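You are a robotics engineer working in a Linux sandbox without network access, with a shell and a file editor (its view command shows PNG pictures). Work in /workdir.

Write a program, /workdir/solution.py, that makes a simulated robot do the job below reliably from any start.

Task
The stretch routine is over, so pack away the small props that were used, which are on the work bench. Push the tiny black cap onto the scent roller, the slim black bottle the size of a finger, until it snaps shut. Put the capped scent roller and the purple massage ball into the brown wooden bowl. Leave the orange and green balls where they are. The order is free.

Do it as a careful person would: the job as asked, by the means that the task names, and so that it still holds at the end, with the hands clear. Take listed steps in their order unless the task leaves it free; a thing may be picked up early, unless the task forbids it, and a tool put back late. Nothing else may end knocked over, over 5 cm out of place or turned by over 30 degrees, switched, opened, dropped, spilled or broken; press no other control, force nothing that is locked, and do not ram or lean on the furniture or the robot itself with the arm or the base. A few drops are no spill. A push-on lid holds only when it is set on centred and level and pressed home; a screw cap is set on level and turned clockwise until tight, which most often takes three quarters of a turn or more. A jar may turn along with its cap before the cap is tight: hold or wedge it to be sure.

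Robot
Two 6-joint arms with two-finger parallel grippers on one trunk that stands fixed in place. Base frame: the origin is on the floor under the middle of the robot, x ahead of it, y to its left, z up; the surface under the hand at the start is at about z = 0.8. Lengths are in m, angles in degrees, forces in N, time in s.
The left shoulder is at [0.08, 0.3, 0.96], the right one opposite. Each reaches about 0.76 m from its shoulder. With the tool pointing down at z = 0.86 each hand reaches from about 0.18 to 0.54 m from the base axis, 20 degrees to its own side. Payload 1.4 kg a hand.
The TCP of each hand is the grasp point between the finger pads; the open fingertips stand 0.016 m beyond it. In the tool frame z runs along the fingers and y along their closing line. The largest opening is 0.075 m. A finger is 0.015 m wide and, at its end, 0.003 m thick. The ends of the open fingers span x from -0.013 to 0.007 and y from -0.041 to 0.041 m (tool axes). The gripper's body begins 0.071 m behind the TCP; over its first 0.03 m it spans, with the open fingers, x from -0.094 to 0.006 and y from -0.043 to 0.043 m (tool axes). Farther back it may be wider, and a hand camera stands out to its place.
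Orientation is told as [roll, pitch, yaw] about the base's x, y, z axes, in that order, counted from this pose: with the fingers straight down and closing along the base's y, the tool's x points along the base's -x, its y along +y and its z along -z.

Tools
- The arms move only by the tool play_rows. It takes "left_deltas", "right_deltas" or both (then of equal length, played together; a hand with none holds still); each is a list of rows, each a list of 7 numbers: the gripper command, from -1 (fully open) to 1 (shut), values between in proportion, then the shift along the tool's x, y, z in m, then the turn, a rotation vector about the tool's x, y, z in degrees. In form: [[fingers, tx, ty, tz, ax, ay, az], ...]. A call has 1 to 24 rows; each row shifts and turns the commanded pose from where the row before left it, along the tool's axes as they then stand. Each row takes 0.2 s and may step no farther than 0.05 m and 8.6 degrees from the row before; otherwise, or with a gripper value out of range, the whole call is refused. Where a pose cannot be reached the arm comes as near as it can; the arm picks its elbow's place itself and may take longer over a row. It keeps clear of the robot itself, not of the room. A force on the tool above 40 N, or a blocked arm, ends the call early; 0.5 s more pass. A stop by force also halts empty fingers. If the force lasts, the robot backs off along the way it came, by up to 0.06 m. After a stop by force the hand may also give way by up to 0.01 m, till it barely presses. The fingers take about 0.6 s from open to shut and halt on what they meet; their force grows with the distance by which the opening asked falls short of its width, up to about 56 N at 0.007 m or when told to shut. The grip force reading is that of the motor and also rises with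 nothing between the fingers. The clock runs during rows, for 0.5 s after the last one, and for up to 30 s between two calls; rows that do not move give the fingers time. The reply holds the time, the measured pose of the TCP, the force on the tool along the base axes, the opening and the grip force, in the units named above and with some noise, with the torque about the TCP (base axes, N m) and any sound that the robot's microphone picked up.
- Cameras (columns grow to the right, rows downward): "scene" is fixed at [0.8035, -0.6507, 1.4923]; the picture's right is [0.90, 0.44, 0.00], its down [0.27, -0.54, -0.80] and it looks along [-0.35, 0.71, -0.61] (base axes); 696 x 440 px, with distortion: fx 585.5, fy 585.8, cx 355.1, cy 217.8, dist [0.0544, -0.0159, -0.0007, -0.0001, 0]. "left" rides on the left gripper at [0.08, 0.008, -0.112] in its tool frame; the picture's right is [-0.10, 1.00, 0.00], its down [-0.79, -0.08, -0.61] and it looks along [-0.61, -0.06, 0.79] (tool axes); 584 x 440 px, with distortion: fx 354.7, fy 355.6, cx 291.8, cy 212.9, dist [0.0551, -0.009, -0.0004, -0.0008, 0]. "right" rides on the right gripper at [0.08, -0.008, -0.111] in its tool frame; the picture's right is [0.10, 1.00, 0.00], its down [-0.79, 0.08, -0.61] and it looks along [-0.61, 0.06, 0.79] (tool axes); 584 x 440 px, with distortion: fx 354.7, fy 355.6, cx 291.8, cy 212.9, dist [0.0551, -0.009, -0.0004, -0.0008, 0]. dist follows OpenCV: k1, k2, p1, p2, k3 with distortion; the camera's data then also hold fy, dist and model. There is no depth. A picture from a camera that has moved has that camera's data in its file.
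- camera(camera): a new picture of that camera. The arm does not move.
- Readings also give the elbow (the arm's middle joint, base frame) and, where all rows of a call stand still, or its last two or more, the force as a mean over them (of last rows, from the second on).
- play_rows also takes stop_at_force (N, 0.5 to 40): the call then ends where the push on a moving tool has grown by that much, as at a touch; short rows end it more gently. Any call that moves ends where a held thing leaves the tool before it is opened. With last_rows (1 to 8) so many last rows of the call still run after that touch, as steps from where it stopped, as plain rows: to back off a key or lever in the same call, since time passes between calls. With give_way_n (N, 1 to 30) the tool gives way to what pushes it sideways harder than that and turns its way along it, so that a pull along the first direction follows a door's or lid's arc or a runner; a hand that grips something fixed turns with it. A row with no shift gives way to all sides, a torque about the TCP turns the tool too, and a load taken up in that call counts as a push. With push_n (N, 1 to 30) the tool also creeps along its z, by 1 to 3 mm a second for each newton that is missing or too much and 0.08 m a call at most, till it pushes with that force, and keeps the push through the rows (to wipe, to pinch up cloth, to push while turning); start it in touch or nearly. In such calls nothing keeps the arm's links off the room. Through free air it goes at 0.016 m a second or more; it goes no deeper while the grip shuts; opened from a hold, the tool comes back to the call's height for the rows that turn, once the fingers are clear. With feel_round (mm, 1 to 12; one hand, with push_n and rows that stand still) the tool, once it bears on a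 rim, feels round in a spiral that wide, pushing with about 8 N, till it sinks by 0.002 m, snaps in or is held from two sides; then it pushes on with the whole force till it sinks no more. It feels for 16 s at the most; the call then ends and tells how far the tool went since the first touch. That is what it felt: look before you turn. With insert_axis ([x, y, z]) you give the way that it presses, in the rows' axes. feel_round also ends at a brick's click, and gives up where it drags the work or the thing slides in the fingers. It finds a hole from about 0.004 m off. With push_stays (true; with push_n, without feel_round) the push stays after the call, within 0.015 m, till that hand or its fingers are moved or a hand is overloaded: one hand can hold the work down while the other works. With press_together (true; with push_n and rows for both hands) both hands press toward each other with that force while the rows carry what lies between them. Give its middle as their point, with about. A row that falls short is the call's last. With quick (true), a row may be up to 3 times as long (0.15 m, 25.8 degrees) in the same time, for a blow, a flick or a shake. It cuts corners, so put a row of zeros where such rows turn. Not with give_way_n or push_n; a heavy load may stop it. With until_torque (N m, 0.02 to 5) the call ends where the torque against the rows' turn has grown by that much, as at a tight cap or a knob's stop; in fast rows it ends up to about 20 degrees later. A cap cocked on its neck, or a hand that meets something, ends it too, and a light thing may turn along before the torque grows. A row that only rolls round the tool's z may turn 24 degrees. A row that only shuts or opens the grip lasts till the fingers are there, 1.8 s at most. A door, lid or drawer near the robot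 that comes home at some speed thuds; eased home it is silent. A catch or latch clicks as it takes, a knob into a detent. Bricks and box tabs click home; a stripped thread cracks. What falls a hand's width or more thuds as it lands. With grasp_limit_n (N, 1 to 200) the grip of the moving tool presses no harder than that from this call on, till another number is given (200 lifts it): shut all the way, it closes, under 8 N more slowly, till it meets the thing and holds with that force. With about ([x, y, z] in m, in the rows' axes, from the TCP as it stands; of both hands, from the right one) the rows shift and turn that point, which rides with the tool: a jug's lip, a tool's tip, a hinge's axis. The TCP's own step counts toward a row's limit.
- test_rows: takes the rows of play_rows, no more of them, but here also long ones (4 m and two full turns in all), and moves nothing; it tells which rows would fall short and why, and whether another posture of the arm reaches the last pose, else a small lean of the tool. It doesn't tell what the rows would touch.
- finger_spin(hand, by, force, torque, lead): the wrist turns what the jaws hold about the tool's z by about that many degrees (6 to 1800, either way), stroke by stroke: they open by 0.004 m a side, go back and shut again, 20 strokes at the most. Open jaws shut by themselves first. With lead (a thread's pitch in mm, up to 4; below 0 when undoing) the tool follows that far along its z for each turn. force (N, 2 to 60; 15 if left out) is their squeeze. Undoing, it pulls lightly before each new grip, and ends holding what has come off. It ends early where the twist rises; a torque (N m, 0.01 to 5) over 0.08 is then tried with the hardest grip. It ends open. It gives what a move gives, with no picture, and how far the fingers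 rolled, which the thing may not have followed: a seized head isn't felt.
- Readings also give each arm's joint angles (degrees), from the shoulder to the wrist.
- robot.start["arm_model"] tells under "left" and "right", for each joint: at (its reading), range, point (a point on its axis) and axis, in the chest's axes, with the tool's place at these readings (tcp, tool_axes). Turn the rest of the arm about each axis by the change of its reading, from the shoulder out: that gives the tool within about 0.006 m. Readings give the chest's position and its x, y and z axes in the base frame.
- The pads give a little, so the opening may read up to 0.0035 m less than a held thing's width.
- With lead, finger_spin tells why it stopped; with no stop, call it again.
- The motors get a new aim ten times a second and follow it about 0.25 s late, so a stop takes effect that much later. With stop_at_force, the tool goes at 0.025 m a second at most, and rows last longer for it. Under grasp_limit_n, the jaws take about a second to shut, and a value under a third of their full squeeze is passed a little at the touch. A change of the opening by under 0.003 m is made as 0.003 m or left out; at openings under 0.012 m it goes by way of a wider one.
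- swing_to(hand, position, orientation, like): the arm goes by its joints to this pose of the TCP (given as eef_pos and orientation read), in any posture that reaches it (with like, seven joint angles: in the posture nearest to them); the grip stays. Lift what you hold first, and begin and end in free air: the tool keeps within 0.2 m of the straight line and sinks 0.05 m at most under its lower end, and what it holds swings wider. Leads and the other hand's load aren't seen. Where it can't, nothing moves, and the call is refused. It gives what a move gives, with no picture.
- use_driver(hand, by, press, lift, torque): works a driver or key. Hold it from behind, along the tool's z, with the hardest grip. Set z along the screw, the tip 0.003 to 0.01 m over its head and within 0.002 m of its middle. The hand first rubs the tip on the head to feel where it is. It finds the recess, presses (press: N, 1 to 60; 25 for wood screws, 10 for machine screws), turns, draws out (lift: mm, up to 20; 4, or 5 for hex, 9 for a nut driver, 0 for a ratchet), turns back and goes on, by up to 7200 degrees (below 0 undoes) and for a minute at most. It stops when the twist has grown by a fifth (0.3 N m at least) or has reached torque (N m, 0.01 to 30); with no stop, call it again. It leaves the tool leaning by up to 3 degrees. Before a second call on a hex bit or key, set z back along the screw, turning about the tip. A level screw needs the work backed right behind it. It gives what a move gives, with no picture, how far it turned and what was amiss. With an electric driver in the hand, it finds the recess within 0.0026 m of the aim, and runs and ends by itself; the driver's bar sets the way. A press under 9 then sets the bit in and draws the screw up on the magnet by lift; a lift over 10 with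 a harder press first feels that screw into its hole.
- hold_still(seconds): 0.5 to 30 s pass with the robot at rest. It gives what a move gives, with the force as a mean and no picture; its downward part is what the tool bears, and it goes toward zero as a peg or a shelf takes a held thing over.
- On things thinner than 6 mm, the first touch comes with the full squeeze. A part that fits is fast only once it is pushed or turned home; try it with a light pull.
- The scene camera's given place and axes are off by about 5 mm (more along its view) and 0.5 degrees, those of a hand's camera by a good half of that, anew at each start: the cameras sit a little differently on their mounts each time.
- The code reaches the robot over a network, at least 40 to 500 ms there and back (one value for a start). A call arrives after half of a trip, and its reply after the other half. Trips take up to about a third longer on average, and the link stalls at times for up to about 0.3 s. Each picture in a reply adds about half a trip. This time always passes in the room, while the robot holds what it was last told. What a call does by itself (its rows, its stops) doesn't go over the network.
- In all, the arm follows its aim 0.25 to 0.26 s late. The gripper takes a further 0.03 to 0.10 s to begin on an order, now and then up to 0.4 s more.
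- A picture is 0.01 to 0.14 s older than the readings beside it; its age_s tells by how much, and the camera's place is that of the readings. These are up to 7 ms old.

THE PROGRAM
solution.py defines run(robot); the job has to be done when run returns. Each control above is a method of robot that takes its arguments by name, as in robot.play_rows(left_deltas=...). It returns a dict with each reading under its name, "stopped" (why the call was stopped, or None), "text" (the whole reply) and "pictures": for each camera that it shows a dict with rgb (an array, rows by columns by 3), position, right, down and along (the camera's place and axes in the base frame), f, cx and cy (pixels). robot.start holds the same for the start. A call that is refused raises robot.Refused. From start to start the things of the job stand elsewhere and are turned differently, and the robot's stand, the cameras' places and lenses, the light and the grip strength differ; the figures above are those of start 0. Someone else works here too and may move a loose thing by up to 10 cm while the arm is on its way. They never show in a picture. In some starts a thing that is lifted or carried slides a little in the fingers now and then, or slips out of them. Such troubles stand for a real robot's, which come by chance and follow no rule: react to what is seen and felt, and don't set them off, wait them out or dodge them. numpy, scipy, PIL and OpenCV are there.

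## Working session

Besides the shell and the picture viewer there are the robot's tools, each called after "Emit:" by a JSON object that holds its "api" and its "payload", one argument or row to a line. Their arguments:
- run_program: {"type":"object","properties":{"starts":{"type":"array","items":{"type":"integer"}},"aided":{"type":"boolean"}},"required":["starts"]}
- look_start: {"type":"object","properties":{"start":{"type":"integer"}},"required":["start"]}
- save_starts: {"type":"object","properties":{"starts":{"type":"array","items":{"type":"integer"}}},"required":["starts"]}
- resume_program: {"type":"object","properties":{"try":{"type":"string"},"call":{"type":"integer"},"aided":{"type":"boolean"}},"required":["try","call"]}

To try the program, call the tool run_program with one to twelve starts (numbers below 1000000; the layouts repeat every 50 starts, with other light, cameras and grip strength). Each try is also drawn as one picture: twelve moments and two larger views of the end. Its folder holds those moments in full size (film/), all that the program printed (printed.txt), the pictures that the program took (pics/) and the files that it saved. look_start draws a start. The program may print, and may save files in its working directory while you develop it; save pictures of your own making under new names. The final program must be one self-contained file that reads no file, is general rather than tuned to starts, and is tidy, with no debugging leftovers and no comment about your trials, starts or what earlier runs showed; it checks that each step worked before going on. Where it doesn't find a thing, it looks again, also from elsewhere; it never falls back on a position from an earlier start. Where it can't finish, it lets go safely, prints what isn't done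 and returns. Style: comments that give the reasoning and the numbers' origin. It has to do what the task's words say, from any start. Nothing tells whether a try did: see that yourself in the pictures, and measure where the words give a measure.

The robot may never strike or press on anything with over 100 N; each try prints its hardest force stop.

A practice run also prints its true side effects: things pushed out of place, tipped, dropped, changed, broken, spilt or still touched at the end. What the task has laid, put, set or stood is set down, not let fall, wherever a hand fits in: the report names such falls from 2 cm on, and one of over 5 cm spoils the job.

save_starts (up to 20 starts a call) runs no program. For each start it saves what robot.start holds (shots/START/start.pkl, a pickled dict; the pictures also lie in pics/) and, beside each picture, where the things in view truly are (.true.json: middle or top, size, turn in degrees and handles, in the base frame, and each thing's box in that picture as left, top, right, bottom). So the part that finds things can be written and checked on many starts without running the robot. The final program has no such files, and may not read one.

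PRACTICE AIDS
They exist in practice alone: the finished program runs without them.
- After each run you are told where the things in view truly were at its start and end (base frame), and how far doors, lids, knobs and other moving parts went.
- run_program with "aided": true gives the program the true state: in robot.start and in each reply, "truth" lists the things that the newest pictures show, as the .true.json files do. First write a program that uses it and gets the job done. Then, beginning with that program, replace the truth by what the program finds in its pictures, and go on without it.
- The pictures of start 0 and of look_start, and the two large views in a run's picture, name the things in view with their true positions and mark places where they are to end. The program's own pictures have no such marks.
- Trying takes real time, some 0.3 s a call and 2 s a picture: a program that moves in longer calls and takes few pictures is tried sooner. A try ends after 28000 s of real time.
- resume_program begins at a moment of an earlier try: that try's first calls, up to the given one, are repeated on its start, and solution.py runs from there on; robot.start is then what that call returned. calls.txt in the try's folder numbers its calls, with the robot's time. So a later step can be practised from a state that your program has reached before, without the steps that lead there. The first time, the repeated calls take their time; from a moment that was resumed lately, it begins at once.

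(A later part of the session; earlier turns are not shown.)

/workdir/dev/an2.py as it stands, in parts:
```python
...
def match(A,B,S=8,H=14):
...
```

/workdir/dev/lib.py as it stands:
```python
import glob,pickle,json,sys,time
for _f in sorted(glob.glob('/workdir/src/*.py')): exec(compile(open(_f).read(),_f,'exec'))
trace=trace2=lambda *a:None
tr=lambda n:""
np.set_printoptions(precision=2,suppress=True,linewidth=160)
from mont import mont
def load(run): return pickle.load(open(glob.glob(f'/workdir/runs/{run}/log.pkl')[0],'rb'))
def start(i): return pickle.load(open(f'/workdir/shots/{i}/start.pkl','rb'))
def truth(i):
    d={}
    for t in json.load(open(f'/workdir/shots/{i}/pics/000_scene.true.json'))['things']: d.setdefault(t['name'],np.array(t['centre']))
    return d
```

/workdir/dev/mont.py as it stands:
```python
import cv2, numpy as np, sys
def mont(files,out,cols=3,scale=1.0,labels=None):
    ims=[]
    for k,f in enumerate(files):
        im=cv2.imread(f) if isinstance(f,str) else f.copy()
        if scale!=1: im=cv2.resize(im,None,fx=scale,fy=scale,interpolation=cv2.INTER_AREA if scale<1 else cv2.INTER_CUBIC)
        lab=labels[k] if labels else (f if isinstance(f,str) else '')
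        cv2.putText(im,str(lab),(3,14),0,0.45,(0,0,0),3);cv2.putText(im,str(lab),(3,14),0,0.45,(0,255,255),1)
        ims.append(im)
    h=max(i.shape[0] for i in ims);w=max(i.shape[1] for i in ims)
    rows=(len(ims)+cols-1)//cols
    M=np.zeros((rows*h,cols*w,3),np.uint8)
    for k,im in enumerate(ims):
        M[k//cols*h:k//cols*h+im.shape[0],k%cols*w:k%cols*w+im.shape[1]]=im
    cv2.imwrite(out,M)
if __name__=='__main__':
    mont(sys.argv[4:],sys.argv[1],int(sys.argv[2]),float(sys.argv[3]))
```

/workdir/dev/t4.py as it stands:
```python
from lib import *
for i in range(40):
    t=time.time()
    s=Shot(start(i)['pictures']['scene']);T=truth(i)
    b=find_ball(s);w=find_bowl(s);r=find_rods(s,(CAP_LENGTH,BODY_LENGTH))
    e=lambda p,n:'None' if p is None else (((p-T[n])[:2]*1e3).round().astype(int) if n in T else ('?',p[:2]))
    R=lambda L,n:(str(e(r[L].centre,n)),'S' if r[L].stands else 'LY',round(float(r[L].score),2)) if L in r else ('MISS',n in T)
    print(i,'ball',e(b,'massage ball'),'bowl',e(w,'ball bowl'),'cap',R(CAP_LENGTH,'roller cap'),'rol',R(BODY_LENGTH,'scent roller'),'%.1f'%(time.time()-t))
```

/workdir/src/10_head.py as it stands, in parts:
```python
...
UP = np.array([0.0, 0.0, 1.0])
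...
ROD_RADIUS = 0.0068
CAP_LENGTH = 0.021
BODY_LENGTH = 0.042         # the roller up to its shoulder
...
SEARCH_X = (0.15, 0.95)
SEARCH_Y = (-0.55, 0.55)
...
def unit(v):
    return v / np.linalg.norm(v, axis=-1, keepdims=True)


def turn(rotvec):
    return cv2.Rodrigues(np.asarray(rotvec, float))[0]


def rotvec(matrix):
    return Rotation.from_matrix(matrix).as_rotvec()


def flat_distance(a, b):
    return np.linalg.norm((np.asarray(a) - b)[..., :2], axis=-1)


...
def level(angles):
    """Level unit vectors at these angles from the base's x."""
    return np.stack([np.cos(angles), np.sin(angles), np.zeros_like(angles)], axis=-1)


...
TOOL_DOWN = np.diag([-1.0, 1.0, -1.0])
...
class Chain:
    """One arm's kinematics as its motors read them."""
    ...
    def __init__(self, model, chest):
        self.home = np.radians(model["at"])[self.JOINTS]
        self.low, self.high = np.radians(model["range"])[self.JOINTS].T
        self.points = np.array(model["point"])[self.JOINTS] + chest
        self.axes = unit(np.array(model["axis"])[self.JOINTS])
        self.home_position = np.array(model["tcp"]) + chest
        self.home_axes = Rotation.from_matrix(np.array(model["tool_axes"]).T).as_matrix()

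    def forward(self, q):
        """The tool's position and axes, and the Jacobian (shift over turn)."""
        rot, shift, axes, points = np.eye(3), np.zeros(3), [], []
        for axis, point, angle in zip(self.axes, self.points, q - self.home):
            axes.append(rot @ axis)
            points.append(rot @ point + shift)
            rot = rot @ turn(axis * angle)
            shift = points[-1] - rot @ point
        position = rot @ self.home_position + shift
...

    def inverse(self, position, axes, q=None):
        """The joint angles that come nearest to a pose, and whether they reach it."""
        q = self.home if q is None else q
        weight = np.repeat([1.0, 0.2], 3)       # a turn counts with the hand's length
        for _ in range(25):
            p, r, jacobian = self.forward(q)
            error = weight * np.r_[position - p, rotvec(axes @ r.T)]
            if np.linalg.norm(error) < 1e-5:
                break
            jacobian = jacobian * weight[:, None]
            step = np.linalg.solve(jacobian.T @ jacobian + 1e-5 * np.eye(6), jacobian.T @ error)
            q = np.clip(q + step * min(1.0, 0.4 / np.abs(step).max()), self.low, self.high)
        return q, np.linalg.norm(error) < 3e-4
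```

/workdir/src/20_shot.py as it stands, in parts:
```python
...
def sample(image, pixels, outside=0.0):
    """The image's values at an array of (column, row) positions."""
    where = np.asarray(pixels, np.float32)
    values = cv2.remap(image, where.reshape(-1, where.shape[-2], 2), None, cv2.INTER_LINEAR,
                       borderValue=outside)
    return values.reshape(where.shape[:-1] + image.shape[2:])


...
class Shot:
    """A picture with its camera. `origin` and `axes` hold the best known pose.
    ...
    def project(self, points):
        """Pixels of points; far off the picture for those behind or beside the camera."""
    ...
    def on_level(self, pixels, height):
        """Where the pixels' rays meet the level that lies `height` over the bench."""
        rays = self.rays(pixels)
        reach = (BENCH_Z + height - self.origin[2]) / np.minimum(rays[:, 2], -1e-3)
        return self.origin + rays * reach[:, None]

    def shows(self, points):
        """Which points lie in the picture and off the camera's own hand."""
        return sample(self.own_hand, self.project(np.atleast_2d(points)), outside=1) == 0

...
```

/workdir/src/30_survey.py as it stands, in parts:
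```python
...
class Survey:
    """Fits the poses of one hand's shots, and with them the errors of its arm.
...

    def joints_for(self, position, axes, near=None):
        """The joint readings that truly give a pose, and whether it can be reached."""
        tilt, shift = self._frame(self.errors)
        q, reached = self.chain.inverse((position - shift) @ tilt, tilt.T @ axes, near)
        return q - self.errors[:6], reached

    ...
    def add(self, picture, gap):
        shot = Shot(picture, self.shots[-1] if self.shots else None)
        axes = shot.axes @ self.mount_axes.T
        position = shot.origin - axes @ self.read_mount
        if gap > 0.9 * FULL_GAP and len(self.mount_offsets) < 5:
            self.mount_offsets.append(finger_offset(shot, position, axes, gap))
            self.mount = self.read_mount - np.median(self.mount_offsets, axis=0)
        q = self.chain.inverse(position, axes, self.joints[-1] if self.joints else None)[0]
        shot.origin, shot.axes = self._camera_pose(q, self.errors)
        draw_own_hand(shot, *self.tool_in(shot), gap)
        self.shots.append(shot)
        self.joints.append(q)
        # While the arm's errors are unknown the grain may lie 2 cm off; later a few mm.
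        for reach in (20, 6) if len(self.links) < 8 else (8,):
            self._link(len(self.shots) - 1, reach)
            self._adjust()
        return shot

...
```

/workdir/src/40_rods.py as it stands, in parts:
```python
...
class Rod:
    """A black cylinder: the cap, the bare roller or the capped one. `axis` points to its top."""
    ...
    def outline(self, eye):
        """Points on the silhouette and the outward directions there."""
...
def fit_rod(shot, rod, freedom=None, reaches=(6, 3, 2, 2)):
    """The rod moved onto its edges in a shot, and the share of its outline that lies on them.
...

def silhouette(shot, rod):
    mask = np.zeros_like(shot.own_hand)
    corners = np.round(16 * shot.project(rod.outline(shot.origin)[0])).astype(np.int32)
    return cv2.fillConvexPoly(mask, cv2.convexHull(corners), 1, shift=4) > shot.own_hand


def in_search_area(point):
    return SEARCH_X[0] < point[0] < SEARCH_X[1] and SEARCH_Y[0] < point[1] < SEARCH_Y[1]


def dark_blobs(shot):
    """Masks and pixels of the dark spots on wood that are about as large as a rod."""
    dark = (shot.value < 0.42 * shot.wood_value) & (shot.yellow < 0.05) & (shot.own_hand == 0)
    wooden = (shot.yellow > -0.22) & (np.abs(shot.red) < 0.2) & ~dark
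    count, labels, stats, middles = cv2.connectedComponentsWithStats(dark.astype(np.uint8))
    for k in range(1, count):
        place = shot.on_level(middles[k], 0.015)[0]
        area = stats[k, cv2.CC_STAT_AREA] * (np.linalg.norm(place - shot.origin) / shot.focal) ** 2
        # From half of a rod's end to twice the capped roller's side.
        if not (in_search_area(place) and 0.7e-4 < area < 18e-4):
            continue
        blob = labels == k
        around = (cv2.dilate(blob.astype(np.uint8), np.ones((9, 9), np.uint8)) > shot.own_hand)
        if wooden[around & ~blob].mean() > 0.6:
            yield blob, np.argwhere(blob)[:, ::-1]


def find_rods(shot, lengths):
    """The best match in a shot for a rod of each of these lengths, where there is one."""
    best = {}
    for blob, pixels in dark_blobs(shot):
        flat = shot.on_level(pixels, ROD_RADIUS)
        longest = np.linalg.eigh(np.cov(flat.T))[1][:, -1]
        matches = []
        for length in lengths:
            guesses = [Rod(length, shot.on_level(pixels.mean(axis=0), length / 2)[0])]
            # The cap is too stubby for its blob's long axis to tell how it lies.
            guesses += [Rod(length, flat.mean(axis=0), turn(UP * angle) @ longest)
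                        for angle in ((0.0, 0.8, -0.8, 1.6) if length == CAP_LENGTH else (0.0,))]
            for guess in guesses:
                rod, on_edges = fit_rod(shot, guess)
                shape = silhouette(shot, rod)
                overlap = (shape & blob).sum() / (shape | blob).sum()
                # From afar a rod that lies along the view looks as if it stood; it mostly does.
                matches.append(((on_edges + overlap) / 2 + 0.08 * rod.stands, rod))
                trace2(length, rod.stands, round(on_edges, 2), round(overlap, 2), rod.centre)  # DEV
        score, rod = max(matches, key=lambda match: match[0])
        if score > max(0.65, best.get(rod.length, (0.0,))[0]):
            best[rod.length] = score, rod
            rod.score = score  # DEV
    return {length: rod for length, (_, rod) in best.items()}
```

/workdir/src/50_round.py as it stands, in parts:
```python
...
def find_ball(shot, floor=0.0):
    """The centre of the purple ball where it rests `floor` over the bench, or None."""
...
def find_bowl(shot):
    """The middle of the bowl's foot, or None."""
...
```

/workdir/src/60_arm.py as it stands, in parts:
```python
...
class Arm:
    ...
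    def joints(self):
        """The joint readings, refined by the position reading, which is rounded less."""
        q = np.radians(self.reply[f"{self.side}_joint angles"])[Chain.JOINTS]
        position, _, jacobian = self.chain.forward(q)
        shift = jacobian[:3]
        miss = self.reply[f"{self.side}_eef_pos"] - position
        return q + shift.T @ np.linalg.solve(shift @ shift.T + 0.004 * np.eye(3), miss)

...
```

View /tmp/m.png

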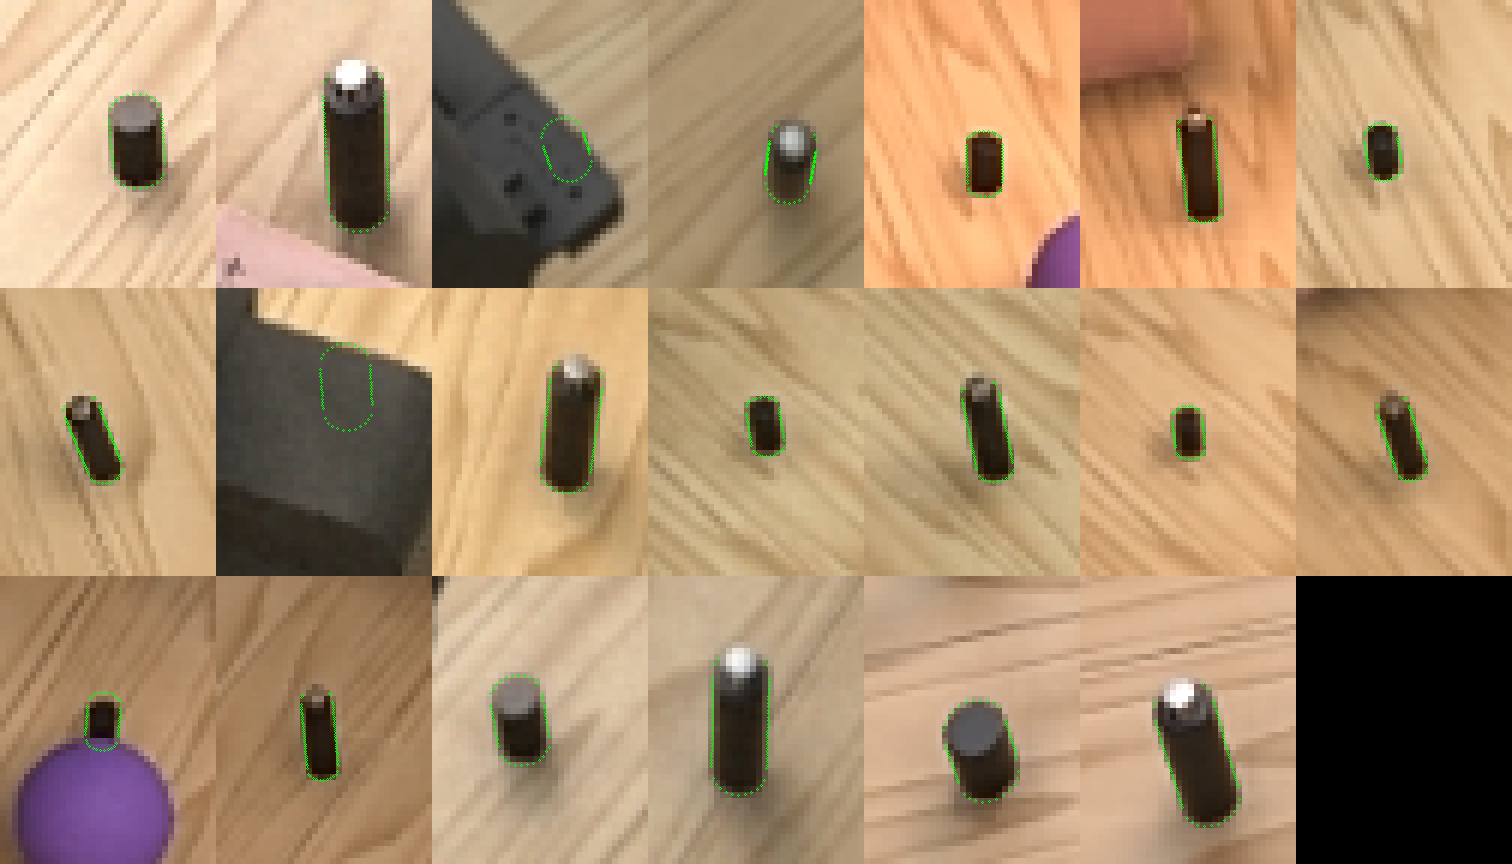

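```bash
cd /workdir && python3 - <<'E'
p='src/40_rods.py';s=open(p).read()
s=s.replace('''def dark_blobs(shot):
    """Masks and pixels of the dark spots on wood that are about as large as a rod."""
    dark = (shot.value < 0.42 * shot.wood_value) & (shot.yellow < 0.05) & (shot.own_hand == 0)
''','''def dark_blobs(shot, darkness):
    """Masks of the dark spots on wood that are about as large as a rod."""
    dark = (shot.value < darkness * shot.wood_value) & (shot.own_hand == 0)
''')
s=s.replace("yield blob, np.argwhere(blob)[:, ::-1]","yield blob")
s=s.replace('''    for blob, pixels in dark_blobs(shot):
''','''    # A rod in full light has half the bench's brightness; a shadow or the bowl may be as dark.
    for blob in (b for darkness in (0.55, 0.4, 0.25) for b in dark_blobs(shot, darkness)):
        pixels = np.argwhere(blob)[:, ::-1]
''')
open(p,'w').write(s)
E
cd dev; python3 t4.py | sed 's/ball.*cap/cap/'
```

```text
0 cap ('[4 5]', 'S', 0.84) rol ('[4 4]', 'S', 0.96) 0.5
1 cap ('[-57 -26]', 'S', 0.77) rol ('[7 4]', 'S', 0.8) 0.3
2 cap ('[  91 -266]', 'S', 0.72) rol ('[-10  -6]', 'S', 0.88) 0.8
3 cap ('[12 -7]', 'S', 0.91) rol ('[12 -7]', 'S', 0.95) 0.4
4 cap ('[ -4 -12]', 'S', 0.89) rol ('[ -5 -13]', 'S', 0.89) 0.4
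5 cap ('[8 4]', 'S', 0.87) rol ('[7 2]', 'S', 0.94) 0.4
6 cap ('[0 9]', 'S', 0.87) rol ('[0 9]', 'S', 0.91) 0.6
7 cap ('[-1  2]', 'S', 0.86) rol ('[0 1]', 'S', 0.91) 0.6
8 cap ('[-2 -4]', 'S', 0.86) rol ('[-2 -2]', 'S', 0.95) 0.6
9 cap ('[ 9 -4]', 'S', 0.89) rol ('[ 7 -6]', 'S', 0.91) 0.6
10 cap ('[ 3 -2]', 'S', 0.89) rol ('[ 3 -3]', 'S', 0.9) 0.5
11 cap ('[-2 -2]', 'S', 0.78) rol ('[-2 -2]', 'S', 0.88) 0.4
12 cap ('[-10  -5]', 'S', 0.93) rol ('[-11  -5]', 'S', 0.91) 0.4
13 cap ('MISS', True) rol ('[5 8]', 'S', 0.95) 0.3
14 cap ('[ 7 -2]', 'S', 0.85) rol ('[ 7 -3]', 'S', 0.88) 0.8
15 cap ('[ 3 -5]', 'S', 0.8) rol ('[ 4 -4]', 'S', 0.85) 0.5
16 cap ('[ 71 -41]', 'S', 0.91) rol ('MISS', True) 0.5
17 cap ('[ 3 -4]', 'S', 0.83) rol ('[ 2 -3]', 'S', 0.95) 0.6
18 cap ('[ 0 -6]', 'S', 0.9) rol ('[-2 -7]', 'S', 0.91) 0.5
19 cap ('[5 3]', 'S', 0.79) rol ('[3 5]', 'S', 0.92) 0.5
20 cap ('[ 0 15]', 'S', 0.69) rol ('[-2 16]', 'S', 1.01) 0.4
21 cap ('[-7 -2]', 'S', 0.93) rol ('[-5 -2]', 'S', 0.94) 0.4
22 cap ('[-4 -2]', 'S', 0.94) rol ('[-3 -2]', 'S', 0.95) 0.4
23 cap ('[ -3 -10]', 'S', 0.9) rol ('[-1 -9]', 'S', 0.96) 0.5
24 cap ('[ 5 -2]', 'S', 0.94) rol ('[ 5 -3]', 'S', 0.96) 0.6
25 cap ('[-5 -3]', 'S', 0.88) rol ('[-5 -2]', 'S', 0.91) 0.7
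26 cap ('[-4  1]', 'S', 0.98) rol ('[-5  2]', 'S', 0.97) 0.4
27 cap ('[-1 -1]', 'S', 0.86) rol ('[-3 -1]', 'S', 0.87) 0.5
28 cap ('[-11   2]', 'S', 0.84) rol ('[-10   3]', 'S', 0.92) 0.6
29 cap ('[10  4]', 'S', 0.89) rol ('[9 6]', 'S', 0.93) 0.7
30 cap ('[ 1 -6]', 'S', 0.89) rol ('[ 0 -6]', 'S', 0.87) 0.4
31 cap ('[ 2 -3]', 'S', 0.86) rol ('[ 1 -3]', 'S', 0.88) 0.6
32 cap ('MISS', True) rol ('[3 4]', 'S', 0.9) 0.9
33 cap ('[-7 -2]', 'S', 0.81) rol ('[-6 -1]', 'S', 0.94) 0.5
34 cap ('[243  99]', 'S', 0.92) rol ('[16  9]', 'S', 0.81) 0.5
35 cap ('[6 0]', 'S', 0.92) rol ('[7 1]', 'S', 0.91) 0.3
36 cap ('[ 0 -8]', 'S', 0.93) rol ('[ 0 -6]', 'S', 0.93) 0.7
37 cap ('[ 94 -37]', 'S', 0.88) rol ('[-5 12]', 'S', 0.9) 0.3
38 cap ('[-5  4]', 'S', 0.88) rol ('[-5  5]', 'S', 0.91) 0.4
39 cap ('[5 2]', 'S', 0.94) rol ('[5 1]', 'S', 0.98) 0.4
```

```bash
cd /workdir/dev; cat > t5.py <<'E'
from lib import *
import lib
ims=[]
for i in (1,2,16,34,37,20):
    s=Shot(start(i)['pictures']['scene']);T=truth(i);out=[]
    lib.trace2=lambda *a:out.append(a) if a[2]+a[3]>1.25 else 0
    r=find_rods(s,(CAP_LENGTH,BODY_LENGTH));print(i,T['roller cap'],T['scent roller'],[(o[0],int(o[1]),float(o[2]),float(o[3]),str(o[4][:2])) for o in out][:16])
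    for rod in r.values():
        c=s.project(rod.centre).astype(int)
        im=cv2.copyMakeBorder(s.rgb[...,::-1],100,100,100,100,0)[c[1]+76:c[1]+124,c[0]+82:c[0]+118]
        im=cv2.resize(im,None,fx=5,fy=5,interpolation=0)
        for p in (s.project(rod.outline(s.origin)[0])-c+[18.5,24.5])*5: cv2.circle(im,tuple(p.astype(int).tolist()),1,(0,255,0))
        ims.append(im)
mont(ims,'/tmp/m.png',6,1)
E
python3 t5.py
```

```text
1 [ 0.4  -0.22  0.81] [ 0.64 -0.18  0.82] [(0.021, 1, 0.79, 0.55, '[ 0.65 -0.18]'), (0.042, 1, 1.0, 0.44, '[ 0.65 -0.18]'), (0.021, 1, 0.79, 0.6, '[ 0.34 -0.25]')]
2 [ 0.45 -0.12  0.81] [ 0.57 -0.04  0.82] [(0.021, 0, 0.94, 0.49, '[0.24 0.28]'), (0.021, 0, 0.88, 0.48, '[0.24 0.28]'), (0.021, 0, 0.9, 0.49, '[0.24 0.28]'), (0.021, 1, 0.71, 0.69, '[ 0.56 -0.04]'), (0.021, 0, 0.73, 0.73, '[ 0.56 -0.04]'), (0.021, 0, 0.73, 0.73, '[ 0.56 -0.04]'), (0.021, 0, 0.75, 0.74, '[ 0.56 -0.04]'), (0.042, 1, 1.0, 0.59, '[ 0.56 -0.05]'), (0.042, 0, 0.94, 0.77, '[0.24 0.01]'), (0.021, 1, 0.73, 0.62, '[ 0.56 -0.04]'), (0.021, 0, 0.73, 0.55, '[ 0.56 -0.04]'), (0.021, 0, 0.75, 0.53, '[ 0.56 -0.04]'), (0.042, 1, 1.0, 0.41, '[ 0.56 -0.05]'), (0.042, 0, 0.96, 0.67, '[0.24 0.01]'), (0.021, 1, 0.73, 0.55, '[ 0.54 -0.39]'), (0.042, 0, 0.97, 0.36, '[0.24 0.01]')]
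16 [ 0.5  -0.12  0.81] [ 0.58 -0.16  0.82] [(0.021, 1, 1.0, 0.58, '[ 0.5  -0.13]'), (0.021, 1, 0.9, 0.77, '[ 0.57 -0.16]'), (0.021, 0, 0.77, 0.65, '[ 0.57 -0.16]'), (0.021, 0, 0.75, 0.63, '[ 0.57 -0.16]'), (0.042, 1, 1.0, 0.6, '[ 0.57 -0.16]'), (0.021, 1, 1.0, 0.26, '[ 0.5  -0.13]'), (0.021, 1, 0.9, 0.58, '[ 0.57 -0.16]'), (0.021, 0, 0.81, 0.46, '[ 0.57 -0.16]'), (0.042, 1, 1.0, 0.42, '[ 0.57 -0.16]')]
34 [ 0.4  -0.12  0.81] [ 0.63 -0.03  0.82] [(0.021, 1, 1.0, 0.56, '[ 0.42 -0.11]'), (0.021, 1, 0.9, 0.78, '[ 0.64 -0.02]'), (0.021, 0, 0.77, 0.73, '[ 0.64 -0.02]'), (0.021, 0, 0.77, 0.71, '[ 0.64 -0.02]'), (0.021, 0, 0.79, 0.72, '[ 0.64 -0.02]'), (0.042, 1, 1.0, 0.65, '[ 0.64 -0.02]'), (0.021, 1, 0.85, 0.6, '[ 0.64 -0.02]'), (0.021, 0, 0.79, 0.51, '[ 0.64 -0.02]'), (0.021, 0, 0.79, 0.5, '[ 0.64 -0.02]'), (0.021, 0, 0.79, 0.51, '[ 0.64 -0.02]'), (0.042, 1, 1.0, 0.47, '[ 0.64 -0.02]')]
37 [ 0.45 -0.22  0.81] [ 0.55 -0.27  0.82] [(0.021, 1, 1.0, 0.44, '[ 0.45 -0.21]'), (0.021, 1, 0.9, 0.69, '[ 0.54 -0.26]'), (0.021, 0, 0.71, 0.71, '[ 0.54 -0.25]'), (0.021, 0, 0.73, 0.71, '[ 0.54 -0.26]'), (0.021, 0, 0.73, 0.73, '[ 0.54 -0.26]'), (0.042, 1, 0.99, 0.66, '[ 0.55 -0.26]'), (0.021, 1, 1.0, 0.32, '[ 0.45 -0.21]'), (0.021, 1, 0.9, 0.7, '[ 0.54 -0.26]'), (0.021, 0, 0.71, 0.57, '[ 0.54 -0.25]'), (0.021, 0, 0.77, 0.57, '[ 0.54 -0.26]'), (0.021, 0, 0.73, 0.58, '[ 0.54 -0.26]'), (0.042, 1, 0.99, 0.53, '[ 0.55 -0.26]')]
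20 [ 0.45 -0.17  0.81] [ 0.67 -0.28  0.82] [(0.021, 1, 0.62, 0.73, '[ 0.68 -0.27]'), (0.021, 0, 0.62, 0.66, '[ 0.68 -0.27]'), (0.021, 0, 0.6, 0.66, '[ 0.68 -0.28]'), (0.021, 0, 0.6, 0.67, '[ 0.68 -0.28]'), (0.042, 1, 1.0, 0.87, '[ 0.67 -0.26]'), (0.042, 0, 0.93, 0.9, '[ 0.68 -0.27]'), (0.021, 0, 0.81, 0.48, '[ 0.45 -0.16]'), (0.021, 0, 0.79, 0.47, '[ 0.45 -0.16]'), (0.042, 1, 1.0, 0.53, '[ 0.67 -0.26]'), (0.042, 0, 0.93, 0.63, '[ 0.68 -0.27]')]
```

View /tmp/m.png

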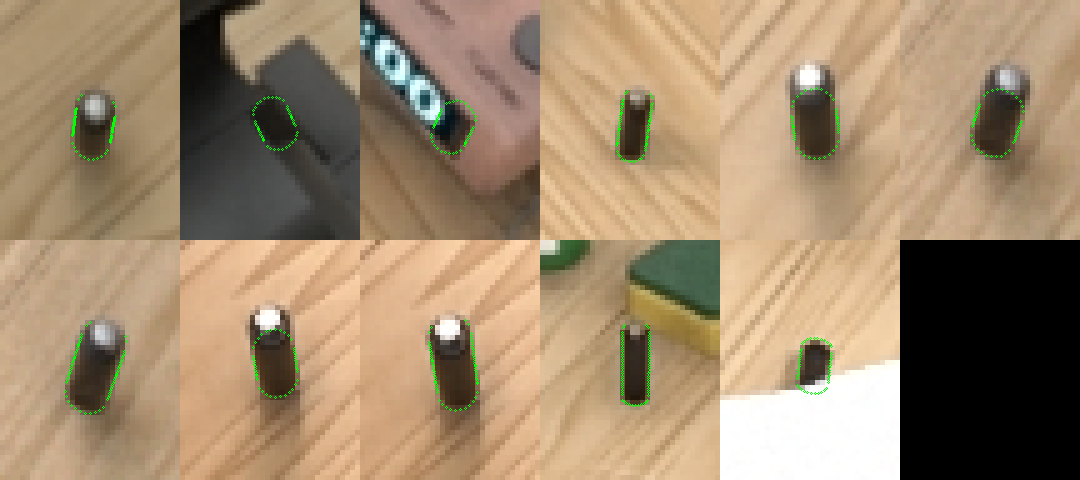

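```bash
cd /workdir && python3 - <<'E'
p='src/40_rods.py';s=open(p).read()
s=s[:s.index('def silhouette')]+'''def in_search_area(point):
    return SEARCH_X[0] < point[0] < SEARCH_X[1] and SEARCH_Y[0] < point[1] < SEARCH_Y[1]


def dark_blobs(shot):
    """The pixels of each dark spot that is about as large as a rod."""
    # A rod in full light has half the bench's brightness; a shadow or the bowl may be as dark.
    for darkness in (0.55, 0.4, 0.25):
        dark = (shot.value < darkness * shot.wood_value) & (shot.own_hand == 0)
        count, labels, stats, middles = cv2.connectedComponentsWithStats(dark.astype(np.uint8))
        for k in range(1, count):
            place = shot.on_level(middles[k], 0.015)[0]
            pixel = np.linalg.norm(place - shot.origin) / shot.focal
            # From half of a rod's end to twice the capped roller's side.
            if in_search_area(place) and 0.7e-4 < stats[k, cv2.CC_STAT_AREA] * pixel ** 2 < 18e-4:
                yield np.argwhere(labels == k)[:, ::-1]


def wood_around(shot, rod):
    """The share of a rod's surroundings that has the colour of the bench or the bowl."""
    points, outward = rod.outline(shot.origin)
    points = points + outward * (0.001 + 2 * np.linalg.norm(rod.centre - shot.origin) / shot.focal)
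    red, yellow, value = (sample(image, shot.project(points))
                          for image in (shot.red, shot.yellow, shot.value))
    wooden = (yellow > -0.2) & (np.abs(red) < 0.21) & (value > 0.28 * shot.wood_value)
    shown = shot.shows(points)
    return (wooden & shown).sum() / max(shown.sum(), 0.8 * len(points))


def find_rods(shot, lengths):
    """The best match in a shot for a rod of each of these lengths, where there is one."""
    matches = []
    for pixels, length in itertools.product(dark_blobs(shot), lengths):
        flat = shot.on_level(pixels, ROD_RADIUS)
        longest = np.linalg.eigh(np.cov(flat.T))[1][:, -1]
        guesses = [Rod(length, shot.on_level(pixels.mean(axis=0), length / 2)[0])]
        # The cap is too stubby for its blob's long axis to tell how it lies.
        guesses += [Rod(length, flat.mean(axis=0), turn(UP * angle) @ longest)
                    for angle in ((0.0, 0.8, -0.8, 1.6) if length == CAP_LENGTH else (0.0,))]
        for guess in guesses:
            if wood_around(shot, guess) > 0.3:
                rod, on_edges = fit_rod(shot, guess)
                # From afar a standing rod fits as well as one that lies along the view, and
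                # the cap nearly fits the roller's end: the likelier one gets a head start.
                matches.append((on_edges * wood_around(shot, rod) + 0.06 * rod.stands
                                + 0.03 * (length > CAP_LENGTH), rod))
                trace2(length, rod.stands, round(on_edges, 2), round(wood_around(shot, rod), 2), rod.centre)  # DEV
    best, taken = {}, []
    for score, rod in sorted(matches, key=lambda match: -match[0]):
        hull = cv2.convexHull(shot.project(rod.outline(shot.origin)[0]).astype(np.float32))
        if score > 0.75 and not any(cv2.intersectConvexConvex(hull, other)[0]
                                    > 0.3 * cv2.contourArea(hull) for other in taken):
            taken.append(hull)
            best.setdefault(rod.length, rod)
            rod.score = score  # DEV
    return best


'''
open(p,'w').write(s)
E
cd dev; python3 t4.py | sed 's/ball.*cap/cap/' | paste - - ; cat > t6.py <<'E'
from lib import *
for run in ('007_start12','007_start6'):
    L=load(run);st=L[0]['r'];T={}
    for t in st['truth']: T.setdefault(t['name'],np.array(t['centre']))
    sv=Survey(Chain(st['arm_model']['right'],st['chest position']),st['pictures']['right']);gap=.075;n=0
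    for k,c in enumerate(L):
        r=c['r'];gap=r.get('right_finger_gap',gap)
        if 'right' in (r.get('pictures') or {}):
            s=sv.add(r['pictures']['right'],gap);t=time.time()
            b=find_ball(s);w=find_bowl(s);r=find_rods(s,(CAP_LENGTH,BODY_LENGTH))
            e=lambda p,n:'None' if p is None else (((p-T[n])[:2]*1e3).round().astype(int) if n in T else ('?',p[:2]))
            R=lambda L,n:(str(e(r[L].centre,n)),'S' if r[L].stands else 'LY',round(float(r[L].score),2)) if L in r else ('MISS')
            print(k,'ball',e(b,'massage ball'),'bowl',e(w,'ball bowl'),'cap',R(CAP_LENGTH,'roller cap'),'rol',R(BODY_LENGTH,'scent roller'),'%.1f'%(time.time()-t));n+=1
            if n>8: break
E
python3 t6.py
```

```text
0 cap ('[4 5]', 'S', 1.06) rol ('[4 4]', 'S', 1.09) 0.7	1 cap ('MISS', True) rol ('[7 4]', 'S', 1.09) 0.5
2 cap ('[-209  398]', 'LY', 0.96) rol ('[-10  -6]', 'S', 1.09) 1.1	3 cap ('[12 -7]', 'S', 1.06) rol ('[12 -7]', 'S', 1.09) 0.7
4 cap ('[ -4 -12]', 'S', 1.06) rol ('[ -5 -13]', 'S', 1.09) 0.7	5 cap ('[8 4]', 'S', 1.06) rol ('[7 2]', 'S', 1.09) 0.7
6 cap ('[0 9]', 'S', 1.06) rol ('[0 9]', 'S', 1.09) 0.9	7 cap ('[-1  2]', 'S', 1.06) rol ('[0 1]', 'S', 1.02) 1.0
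8 cap ('[-2 -4]', 'S', 1.06) rol ('[-2 -2]', 'S', 1.09) 0.8	9 cap ('[ 9 -4]', 'S', 1.06) rol ('[ 7 -6]', 'S', 1.09) 1.0
10 cap ('[ 3 -2]', 'S', 1.06) rol ('[ 3 -3]', 'S', 1.09) 0.7	11 cap ('[-2 -2]', 'S', 1.04) rol ('[-2 -2]', 'S', 1.09) 0.4
12 cap ('[-10  -5]', 'S', 1.06) rol ('[-11  -5]', 'S', 1.09) 0.5	13 cap ('MISS', True) rol ('[5 8]', 'S', 1.09) 0.5
14 cap ('[ 7 -2]', 'S', 1.06) rol ('[ 7 -3]', 'S', 1.09) 1.3	15 cap ('[ 3 -5]', 'S', 1.06) rol ('[ 4 -4]', 'S', 1.06) 0.7
16 cap ('[-4 -5]', 'S', 1.06) rol ('[-5 -4]', 'S', 1.09) 0.6	17 cap ('[ 3 -4]', 'S', 1.06) rol ('[ 2 -3]', 'S', 1.09) 0.7
18 cap ('[ 0 -6]', 'S', 1.06) rol ('[-2 -7]', 'S', 1.09) 0.6	19 cap ('[5 3]', 'S', 1.06) rol ('[3 5]', 'S', 1.09) 0.5
20 cap ('MISS', True) rol ('[-2 16]', 'S', 1.09) 0.9	21 cap ('[-7 -2]', 'S', 1.06) rol ('[-5 -2]', 'S', 1.09) 0.8
22 cap ('[-4 -2]', 'S', 1.06) rol ('[-3 -2]', 'S', 1.09) 0.5	23 cap ('[ -3 -10]', 'S', 1.06) rol ('[-1 -9]', 'S', 1.09) 0.7
24 cap ('[ 5 -2]', 'S', 1.06) rol ('[ 5 -3]', 'S', 1.09) 0.9	25 cap ('[-5 -3]', 'S', 1.06) rol ('[-5 -2]', 'S', 1.09) 0.8
26 cap ('[-4  1]', 'S', 1.06) rol ('[-5  2]', 'S', 1.09) 0.5	27 cap ('[-1 -1]', 'S', 1.06) rol ('[-3 -1]', 'S', 1.09) 0.8
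28 cap ('[-11   2]', 'S', 1.06) rol ('[-10   3]', 'S', 1.09) 0.8	29 cap ('[10  4]', 'S', 1.06) rol ('[9 6]', 'S', 1.09) 1.1
30 cap ('[ 1 -6]', 'S', 1.06) rol ('[ 0 -6]', 'S', 1.09) 0.6	31 cap ('[ 2 -3]', 'S', 1.06) rol ('[ 1 -3]', 'S', 1.09) 0.9
32 cap ('MISS', True) rol ('[3 4]', 'S', 1.09) 1.2	33 cap ('[-7 -2]', 'S', 1.06) rol ('[-6 -1]', 'S', 1.08) 0.7
34 cap ('[16 10]', 'S', 1.06) rol ('[16  9]', 'S', 1.09) 0.7	35 cap ('[6 0]', 'S', 1.06) rol ('[7 1]', 'S', 1.09) 0.4
36 cap ('[ 0 -8]', 'S', 1.06) rol ('[ 0 -6]', 'S', 1.09) 1.0	37 cap ('[-4 13]', 'S', 1.06) rol ('[-5 12]', 'S', 1.08) 0.5
38 cap ('[-5  4]', 'S', 1.06) rol ('[-5  5]', 'S', 1.09) 0.6	39 cap ('[5 2]', 'S', 1.06) rol ('[5 1]', 'S', 1.09) 0.5
0 ball None bowl None cap ('[ 1 -9]', 'S', 1.02) rol MISS 0.3
2 ball None bowl None cap ('[ 1 -4]', 'S', 1.06) rol ('[ 2 -2]', 'S', 1.01) 0.3
5 ball [-3  5] bowl None cap ('[-1  1]', 'S', 0.87) rol MISS 0.3
7 ball [-3  8] bowl None cap ('[-1  2]', 'S', 0.96) rol MISS 0.4
9 ball None bowl None cap ('[-1  2]', 'S', 0.89) rol MISS 0.4
17 ball None bowl None cap MISS rol MISS 0.4
20 ball None bowl None cap MISS rol MISS 0.4
22 ball [-4  4] bowl None cap MISS rol MISS 0.2
24 ball [-2  5] bowl None cap MISS rol ('[-2  1]', 'S', 0.99) 0.3
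0 ball None bowl None cap ('[1 4]', 'S', 1.02) rol ('[-1  0]', 'S', 0.77) 0.6
2 ball None bowl None cap ('[2 1]', 'S', 1.0) rol ('[1 0]', 'S', 1.09) 0.5
5 ball [2 3] bowl None cap ('[1 1]', 'S', 0.96) rol ('[1 0]', 'S', 1.09) 0.5
7 ball [2 4] bowl None cap ('[1 1]', 'S', 1.02) rol ('[1 1]', 'S', 1.09) 0.4
9 ball [3 5] bowl None cap ('[1 1]', 'S', 0.79) rol ('[1 1]', 'S', 1.09) 0.3
13 ball [2 5] bowl None cap MISS rol ('[1 1]', 'S', 1.09) 0.3
16 ball [3 5] bowl None cap MISS rol ('[1 0]', 'S', 1.09) 0.3
18 ball [3 3] bowl None cap MISS rol ('[1 0]', 'S', 1.09) 0.5
20 ball None bowl None cap MISS rol ('[1 0]', 'S', 0.97) 0.4
```

```bash
cd /workdir/dev; cat > t7.py <<'E'
from lib import *
np.set_printoptions(precision=4)
for i in (0,7):
  for side in ('left','right'):
    s=start(i);m=s['arm_model'][side];c=Chain(m,s['chest position'])
    print(side,np.degrees(c.home),np.degrees(c.low),np.degrees(c.high));
    if i==0 and side=='right': print(c.points,c.axes,c.home_position,c.home_axes)
E
python3 t7.py; ls /workdir/runs/004_start7/film
```

```text
left [ 0.31 26.77 93.26 60.09 90.05 -0.3 ] [-148.  -88.    2.  -88.    2. -118.] [173. 118. 175.  88. 178. 118.]
right [ 0.29 26.79 93.37 60.03 89.57 -0.34] [-148.  -88.    2.  -88.    2. -118.] [173. 118. 175.  88. 178. 118.]
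[[ 0.06   -0.3001  0.9192]
 [ 0.08   -0.3     0.9601]
 [ 0.199  -0.2994  1.1958]
 [ 0.441  -0.2982  1.1245]
 [ 0.4802 -0.298   1.0504]
 [ 0.4406 -0.2979  1.0152]] [[ 0.      0.      1.    ]
 [-0.005   1.      0.    ]
 [-0.005   1.      0.    ]
 [-0.005   1.      0.    ]
 [-1.     -0.005   0.0035]
 [-0.0035  0.0076 -1.    ]] [ 0.3961 -0.2974  0.8844] [[-0.9999 -0.011  -0.0035]
 [-0.011   0.9999  0.0076]
 [ 0.0034  0.0076 -1.    ]]
left [-0.07 26.74 93.19 59.88 90.46 -0.28] [-148.  -88.    2.  -88.    2. -118.] [173. 118. 175.  88. 178. 118.]
right [ 0.26 26.83 93.43 60.48 89.52 -0.24] [-148.  -88.    2.  -88.    2. -118.] [173. 118. 175.  88. 178. 118.]
00_0s.png
01_11s.png
02_29s.png
03_40s.png
04_58s.png
05_70s.png
06_88s.png
07_100s.png
08_114s.png
09_129s.png
10_153s.png
11_155s.png
```

View /workdir/runs/007_start6/film.png

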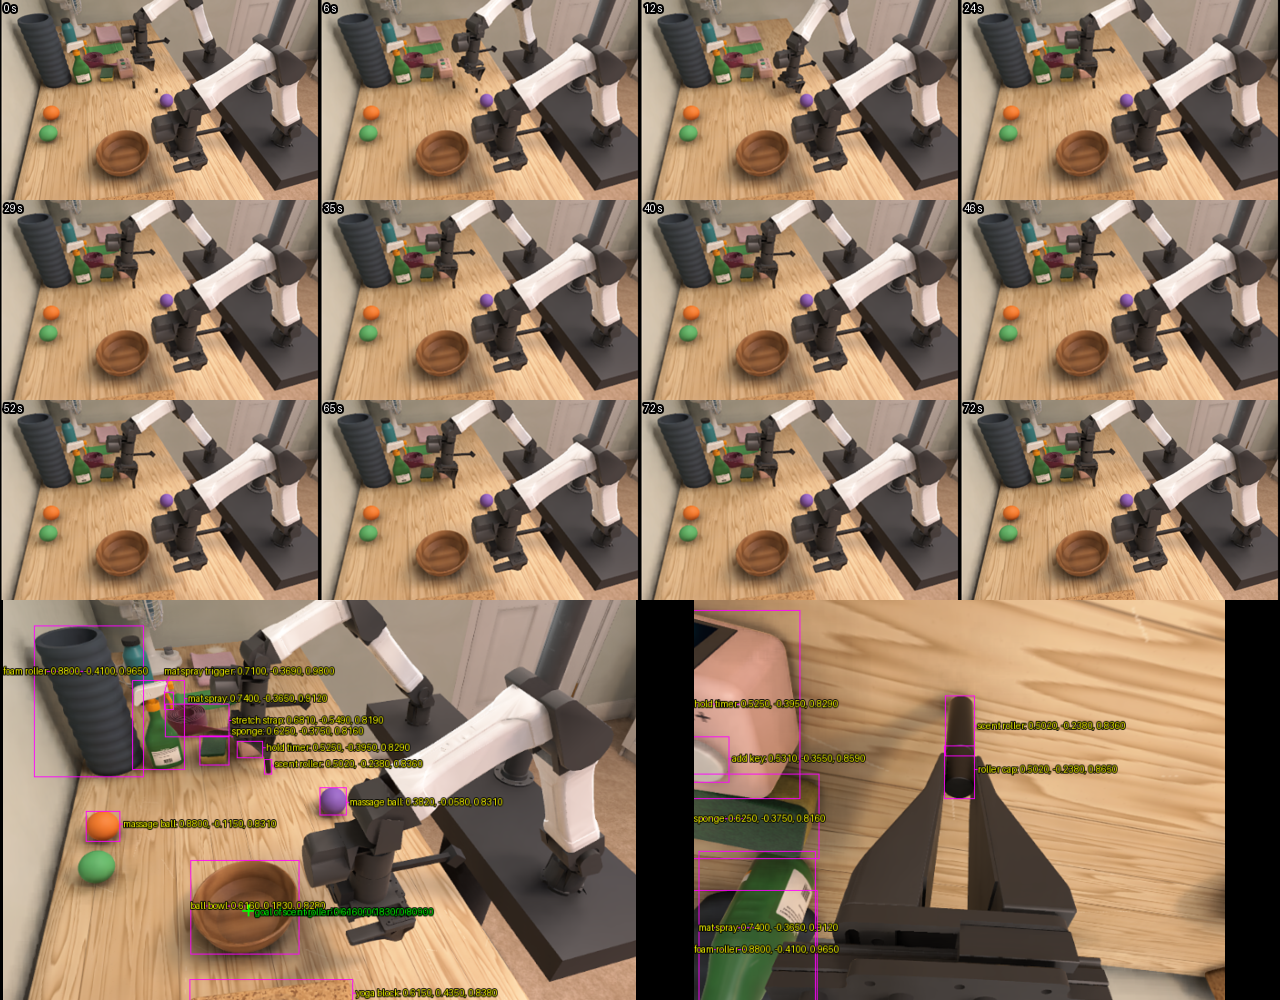

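```bash
cd /workdir && python3 - <<'E'
p='src/10_head.py';s=open(p).read()
s=s[:s.index('    def inverse(')]+'''    def inverse(self, position, axes):
        """The joint angles for poses (any number at once), and whether each can be reached.

        The first joint swings the arm's plane through the wrist, where the last two axes
        meet. Those two and the sum of the three parallel joints are then Euler angles, and
        shoulder and elbow follow from the cosine rule.
        """
        wrist = position + axes @ self.wrist - self.points[0]
        heading = np.arctan2(wrist[..., 1], wrist[..., 0])
        ahead, left, up = (np.einsum("...i,...ij->j...", direction, axes @ TOOL_DOWN)
                           for direction in (level(heading), level(heading + np.pi / 2), UP))
        dip = np.arctan2(ahead[2], up[2])
        upper, fore, hand = self.lengths
        out = np.hypot(wrist[..., 0], wrist[..., 1]) + hand * np.sin(dip) - self.shoulder[0]
        rise = wrist[..., 2] + hand * np.cos(dip) - self.shoulder[1]
        bend = np.arccos(np.clip((out ** 2 + rise ** 2 - upper ** 2 - fore ** 2)
                                 / (2 * upper * fore), -1, 1))
        shoulder = np.arctan2(out, rise) - np.arctan2(fore * np.sin(bend),
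                                                      upper + fore * np.cos(bend))
        elbow = bend + self.straight_elbow
        q = np.stack([heading, shoulder, elbow, np.pi + dip - shoulder - elbow,
                      np.arccos(np.clip(-left[2], -1, 1)), -np.arctan2(left[0], left[1])], axis=-1)
        # A pose only counts as reached with room left for corrections and for pushing.
        room = np.minimum(q - self.low, self.high - q).min(axis=-1)
        return (np.clip(q, self.low, self.high),
                (room > np.radians(4)) & (bend > np.radians(22)))


'''
s=s.replace('''        self.home_axes = Rotation.from_matrix(np.array(model["tool_axes"]).T).as_matrix()
''','''        self.home_axes = Rotation.from_matrix(np.array(model["tool_axes"]).T).as_matrix()

        foot, shoulder, elbow, fourth, fifth, sixth = self.points
        wrist = sixth + self.axes[5] * ((fifth - sixth) @ self.axes[5])
        links = np.diff([shoulder, elbow, fourth, wrist], axis=0)
        self.lengths = np.linalg.norm(links, axis=1)
        self.wrist = (wrist - self.home_position) @ self.home_axes
        self.shoulder = flat_distance(shoulder, foot), shoulder[2] - foot[2]
        self.straight_elbow = self.home[2] - np.arccos(unit(links[0]) @ unit(links[1]))
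''')
open(p,'w').write(s)
p='src/30_survey.py';s=open(p).read()
s=s.replace("def joints_for(self, position, axes, near=None):","def joints_for(self, position, axes):").replace("tilt.T @ axes, near)","tilt.T @ axes)").replace("self.chain.inverse(position, axes, self.joints[-1] if self.joints else None)[0]","self.chain.inverse(position, axes)[0]")
open(p,'w').write(s)
E
cd dev; cat > t7.py <<'E'
from lib import *
np.set_printoptions(precision=3)
rng=np.random.default_rng(0)
for i in (0,7,9):
    s=start(i);c=Chain(s['arm_model']['right'],s['chest position']);E=[]
    for k in range(200):
        q=np.clip(c.home+rng.normal(0,.4,6),c.low,c.high);p,a,_=c.forward(q);q2,ok=c.inverse(p,a)
        if ok: p2,a2,_=c.forward(q2);E.append([np.linalg.norm(p-p2)*1e3,np.degrees(np.linalg.norm(rotvec(a@a2.T))),np.degrees(abs(q-q2).max())])
    print(len(E),np.percentile(E,[50,95],axis=0).ravel(),c.lengths,c.wrist,np.degrees(c.straight_elbow))
np.set_printoptions(precision=2)
for i in range(40):
    T=truth(i);c=T['roller cap'];r=T['scent roller'];b=T['massage ball'];w=T['ball bowl']
    print(i,c[:2],'rol',(r-c)[:2],'ball',(b-c)[:2],'bowl',(w-c)[:2],end=' | ' if i%2==0 else '\n')
E
python3 t7.py
```

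```text
178 [0.062 0.01  0.008 0.07  0.013 0.012] [0.264 0.252 0.074] [-0.044  0.    -0.166] 13.742284225063475
168 [0.084 0.008 0.017 0.107 0.009 0.021] [0.264 0.252 0.074] [-0.044  0.    -0.166] 13.737820570958778
165 [0.042 0.007 0.009 0.055 0.008 0.014] [0.264 0.252 0.074] [-0.044  0.    -0.166] 13.77018692232594
0 [ 0.45 -0.12] rol [ 0.1  -0.12] ball [-0.11  0.19] bowl [0.17 0.27] | 1 [ 0.4  -0.22] rol [0.24 0.04] ball [0.13 0.26] bowl [0.1  0.41]
2 [ 0.45 -0.12] rol [0.12 0.08] ball [0.08 0.2 ] bowl [0.24 0.39] | 3 [ 0.45 -0.22] rol [ 0.13 -0.05] ball [0.04 0.1 ] bowl [0.13 0.36]
4 [ 0.65 -0.17] rol [-0.07  0.  ] ball [-0.15  0.14] bowl [-0.07  0.35] | 5 [ 0.5  -0.17] rol [0.24 0.1 ] ball [-0.01  0.1 ] bowl [0.25 0.29]
6 [ 0.4  -0.17] rol [ 0.1  -0.07] ball [-0.02  0.11] bowl [0.22 0.35] | 7 [ 0.45 -0.22] rol [0.08 0.13] ball [0.07 0.2 ] bowl [0.1  0.38]
8 [ 0.45 -0.17] rol [0.19 0.08] ball [-0.03  0.21] bowl [0.21 0.35] | 9 [ 0.5  -0.17] rol [0.18 0.  ] ball [-0.08  0.18] bowl [0.23 0.31]
10 [ 0.45 -0.12] rol [ 0.21 -0.09] ball [-0.01  0.13] bowl [0.23 0.35] | 11 [ 0.45 -0.17] rol [-0.03  0.  ] ball [0.02 0.14] bowl [-0.03  0.35]
12 [ 0.45 -0.12] rol [-0.08  0.  ] ball [-0.03  0.18] bowl [-0.08  0.35] | 13 [ 0.45 -0.12] rol [0.16 0.03] ball [-0.05  0.2 ] bowl [0.23 0.3 ]
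14 [ 0.45 -0.17] rol [0.13 0.05] ball [0.12 0.19] bowl [0.16 0.4 ] | 15 [ 0.45 -0.17] rol [ 0.15 -0.09] ball [0.08 0.09] bowl [0.09 0.39]
16 [ 0.5  -0.12] rol [ 0.08 -0.04] ball [0.06 0.15] bowl [0.12 0.35] | 17 [ 0.45 -0.17] rol [ 0.13 -0.03] ball [0.04 0.11] bowl [0.18 0.32]
18 [ 0.55 -0.07] rol [0.12 0.06] ball [-0.11  0.17] bowl [0.2 0.3] | 19 [ 0.45 -0.12] rol [ 0.2  -0.11] ball [-0.03  0.16] bowl [0.26 0.33]
20 [ 0.45 -0.17] rol [ 0.22 -0.11] ball [0.19 0.1 ] bowl [0.25 0.34] | 21 [ 0.5  -0.17] rol [ 0.18 -0.05] ball [0.   0.19] bowl [0.18 0.36]
22 [ 0.55 -0.17] rol [0.08 0.03] ball [-0.06  0.19] bowl [-0.05  0.35] | 23 [ 0.45 -0.17] rol [0.22 0.09] ball [0.03 0.13] bowl [0.14 0.29]
24 [ 0.5  -0.22] rol [0.12 0.01] ball [0.03 0.21] bowl [0.29 0.32] | 25 [ 0.45 -0.22] rol [0.1  0.11] ball [-0.07  0.11] bowl [0.14 0.4 ]
26 [ 0.45 -0.17] rol [-0.08  0.  ] ball [0.01 0.1 ] bowl [-0.08  0.35] | 27 [ 0.5  -0.17] rol [0.25 0.02] ball [0.1  0.19] bowl [0.2  0.37]
28 [ 0.45 -0.17] rol [0.2  0.04] ball [-0.05  0.09] bowl [0.12 0.33] | 29 [ 0.45 -0.12] rol [0.17 0.01] ball [0.03 0.09] bowl [0.13 0.34]
30 [ 0.45 -0.17] rol [-0.07  0.  ] ball [-0.03  0.21] bowl [-0.07  0.35] | 31 [ 0.45 -0.17] rol [ 0.17 -0.05] ball [0.   0.26] bowl [0.21 0.35]
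32 [ 0.45 -0.22] rol [ 0.2  -0.02] ball [-0.02  0.06] bowl [0.12 0.33] | 33 [ 0.45 -0.17] rol [ 0.19 -0.  ] ball [0.21 0.13] bowl [0.25 0.33]
34 [ 0.4  -0.12] rol [0.23 0.09] ball [0.09 0.16] bowl [0.16 0.33] | 35 [ 0.45 -0.17] rol [-0.07  0.  ] ball [-0.    0.19] bowl [-0.07  0.35]
36 [ 0.5  -0.17] rol [0.08 0.05] ball [-0.04  0.08] bowl [-0.03  0.35] | 37 [ 0.45 -0.22] rol [ 0.1  -0.05] ball [-0.08  0.07] bowl [-0.03  0.35]
38 [ 0.4  -0.17] rol [ 0.14 -0.03] ball [0.07 0.11] bowl [0.08 0.29] | 39 [ 0.5  -0.22] rol [ 0.19 -0.  ] ball [0.18 0.17] bowl [0.15 0.35]
```

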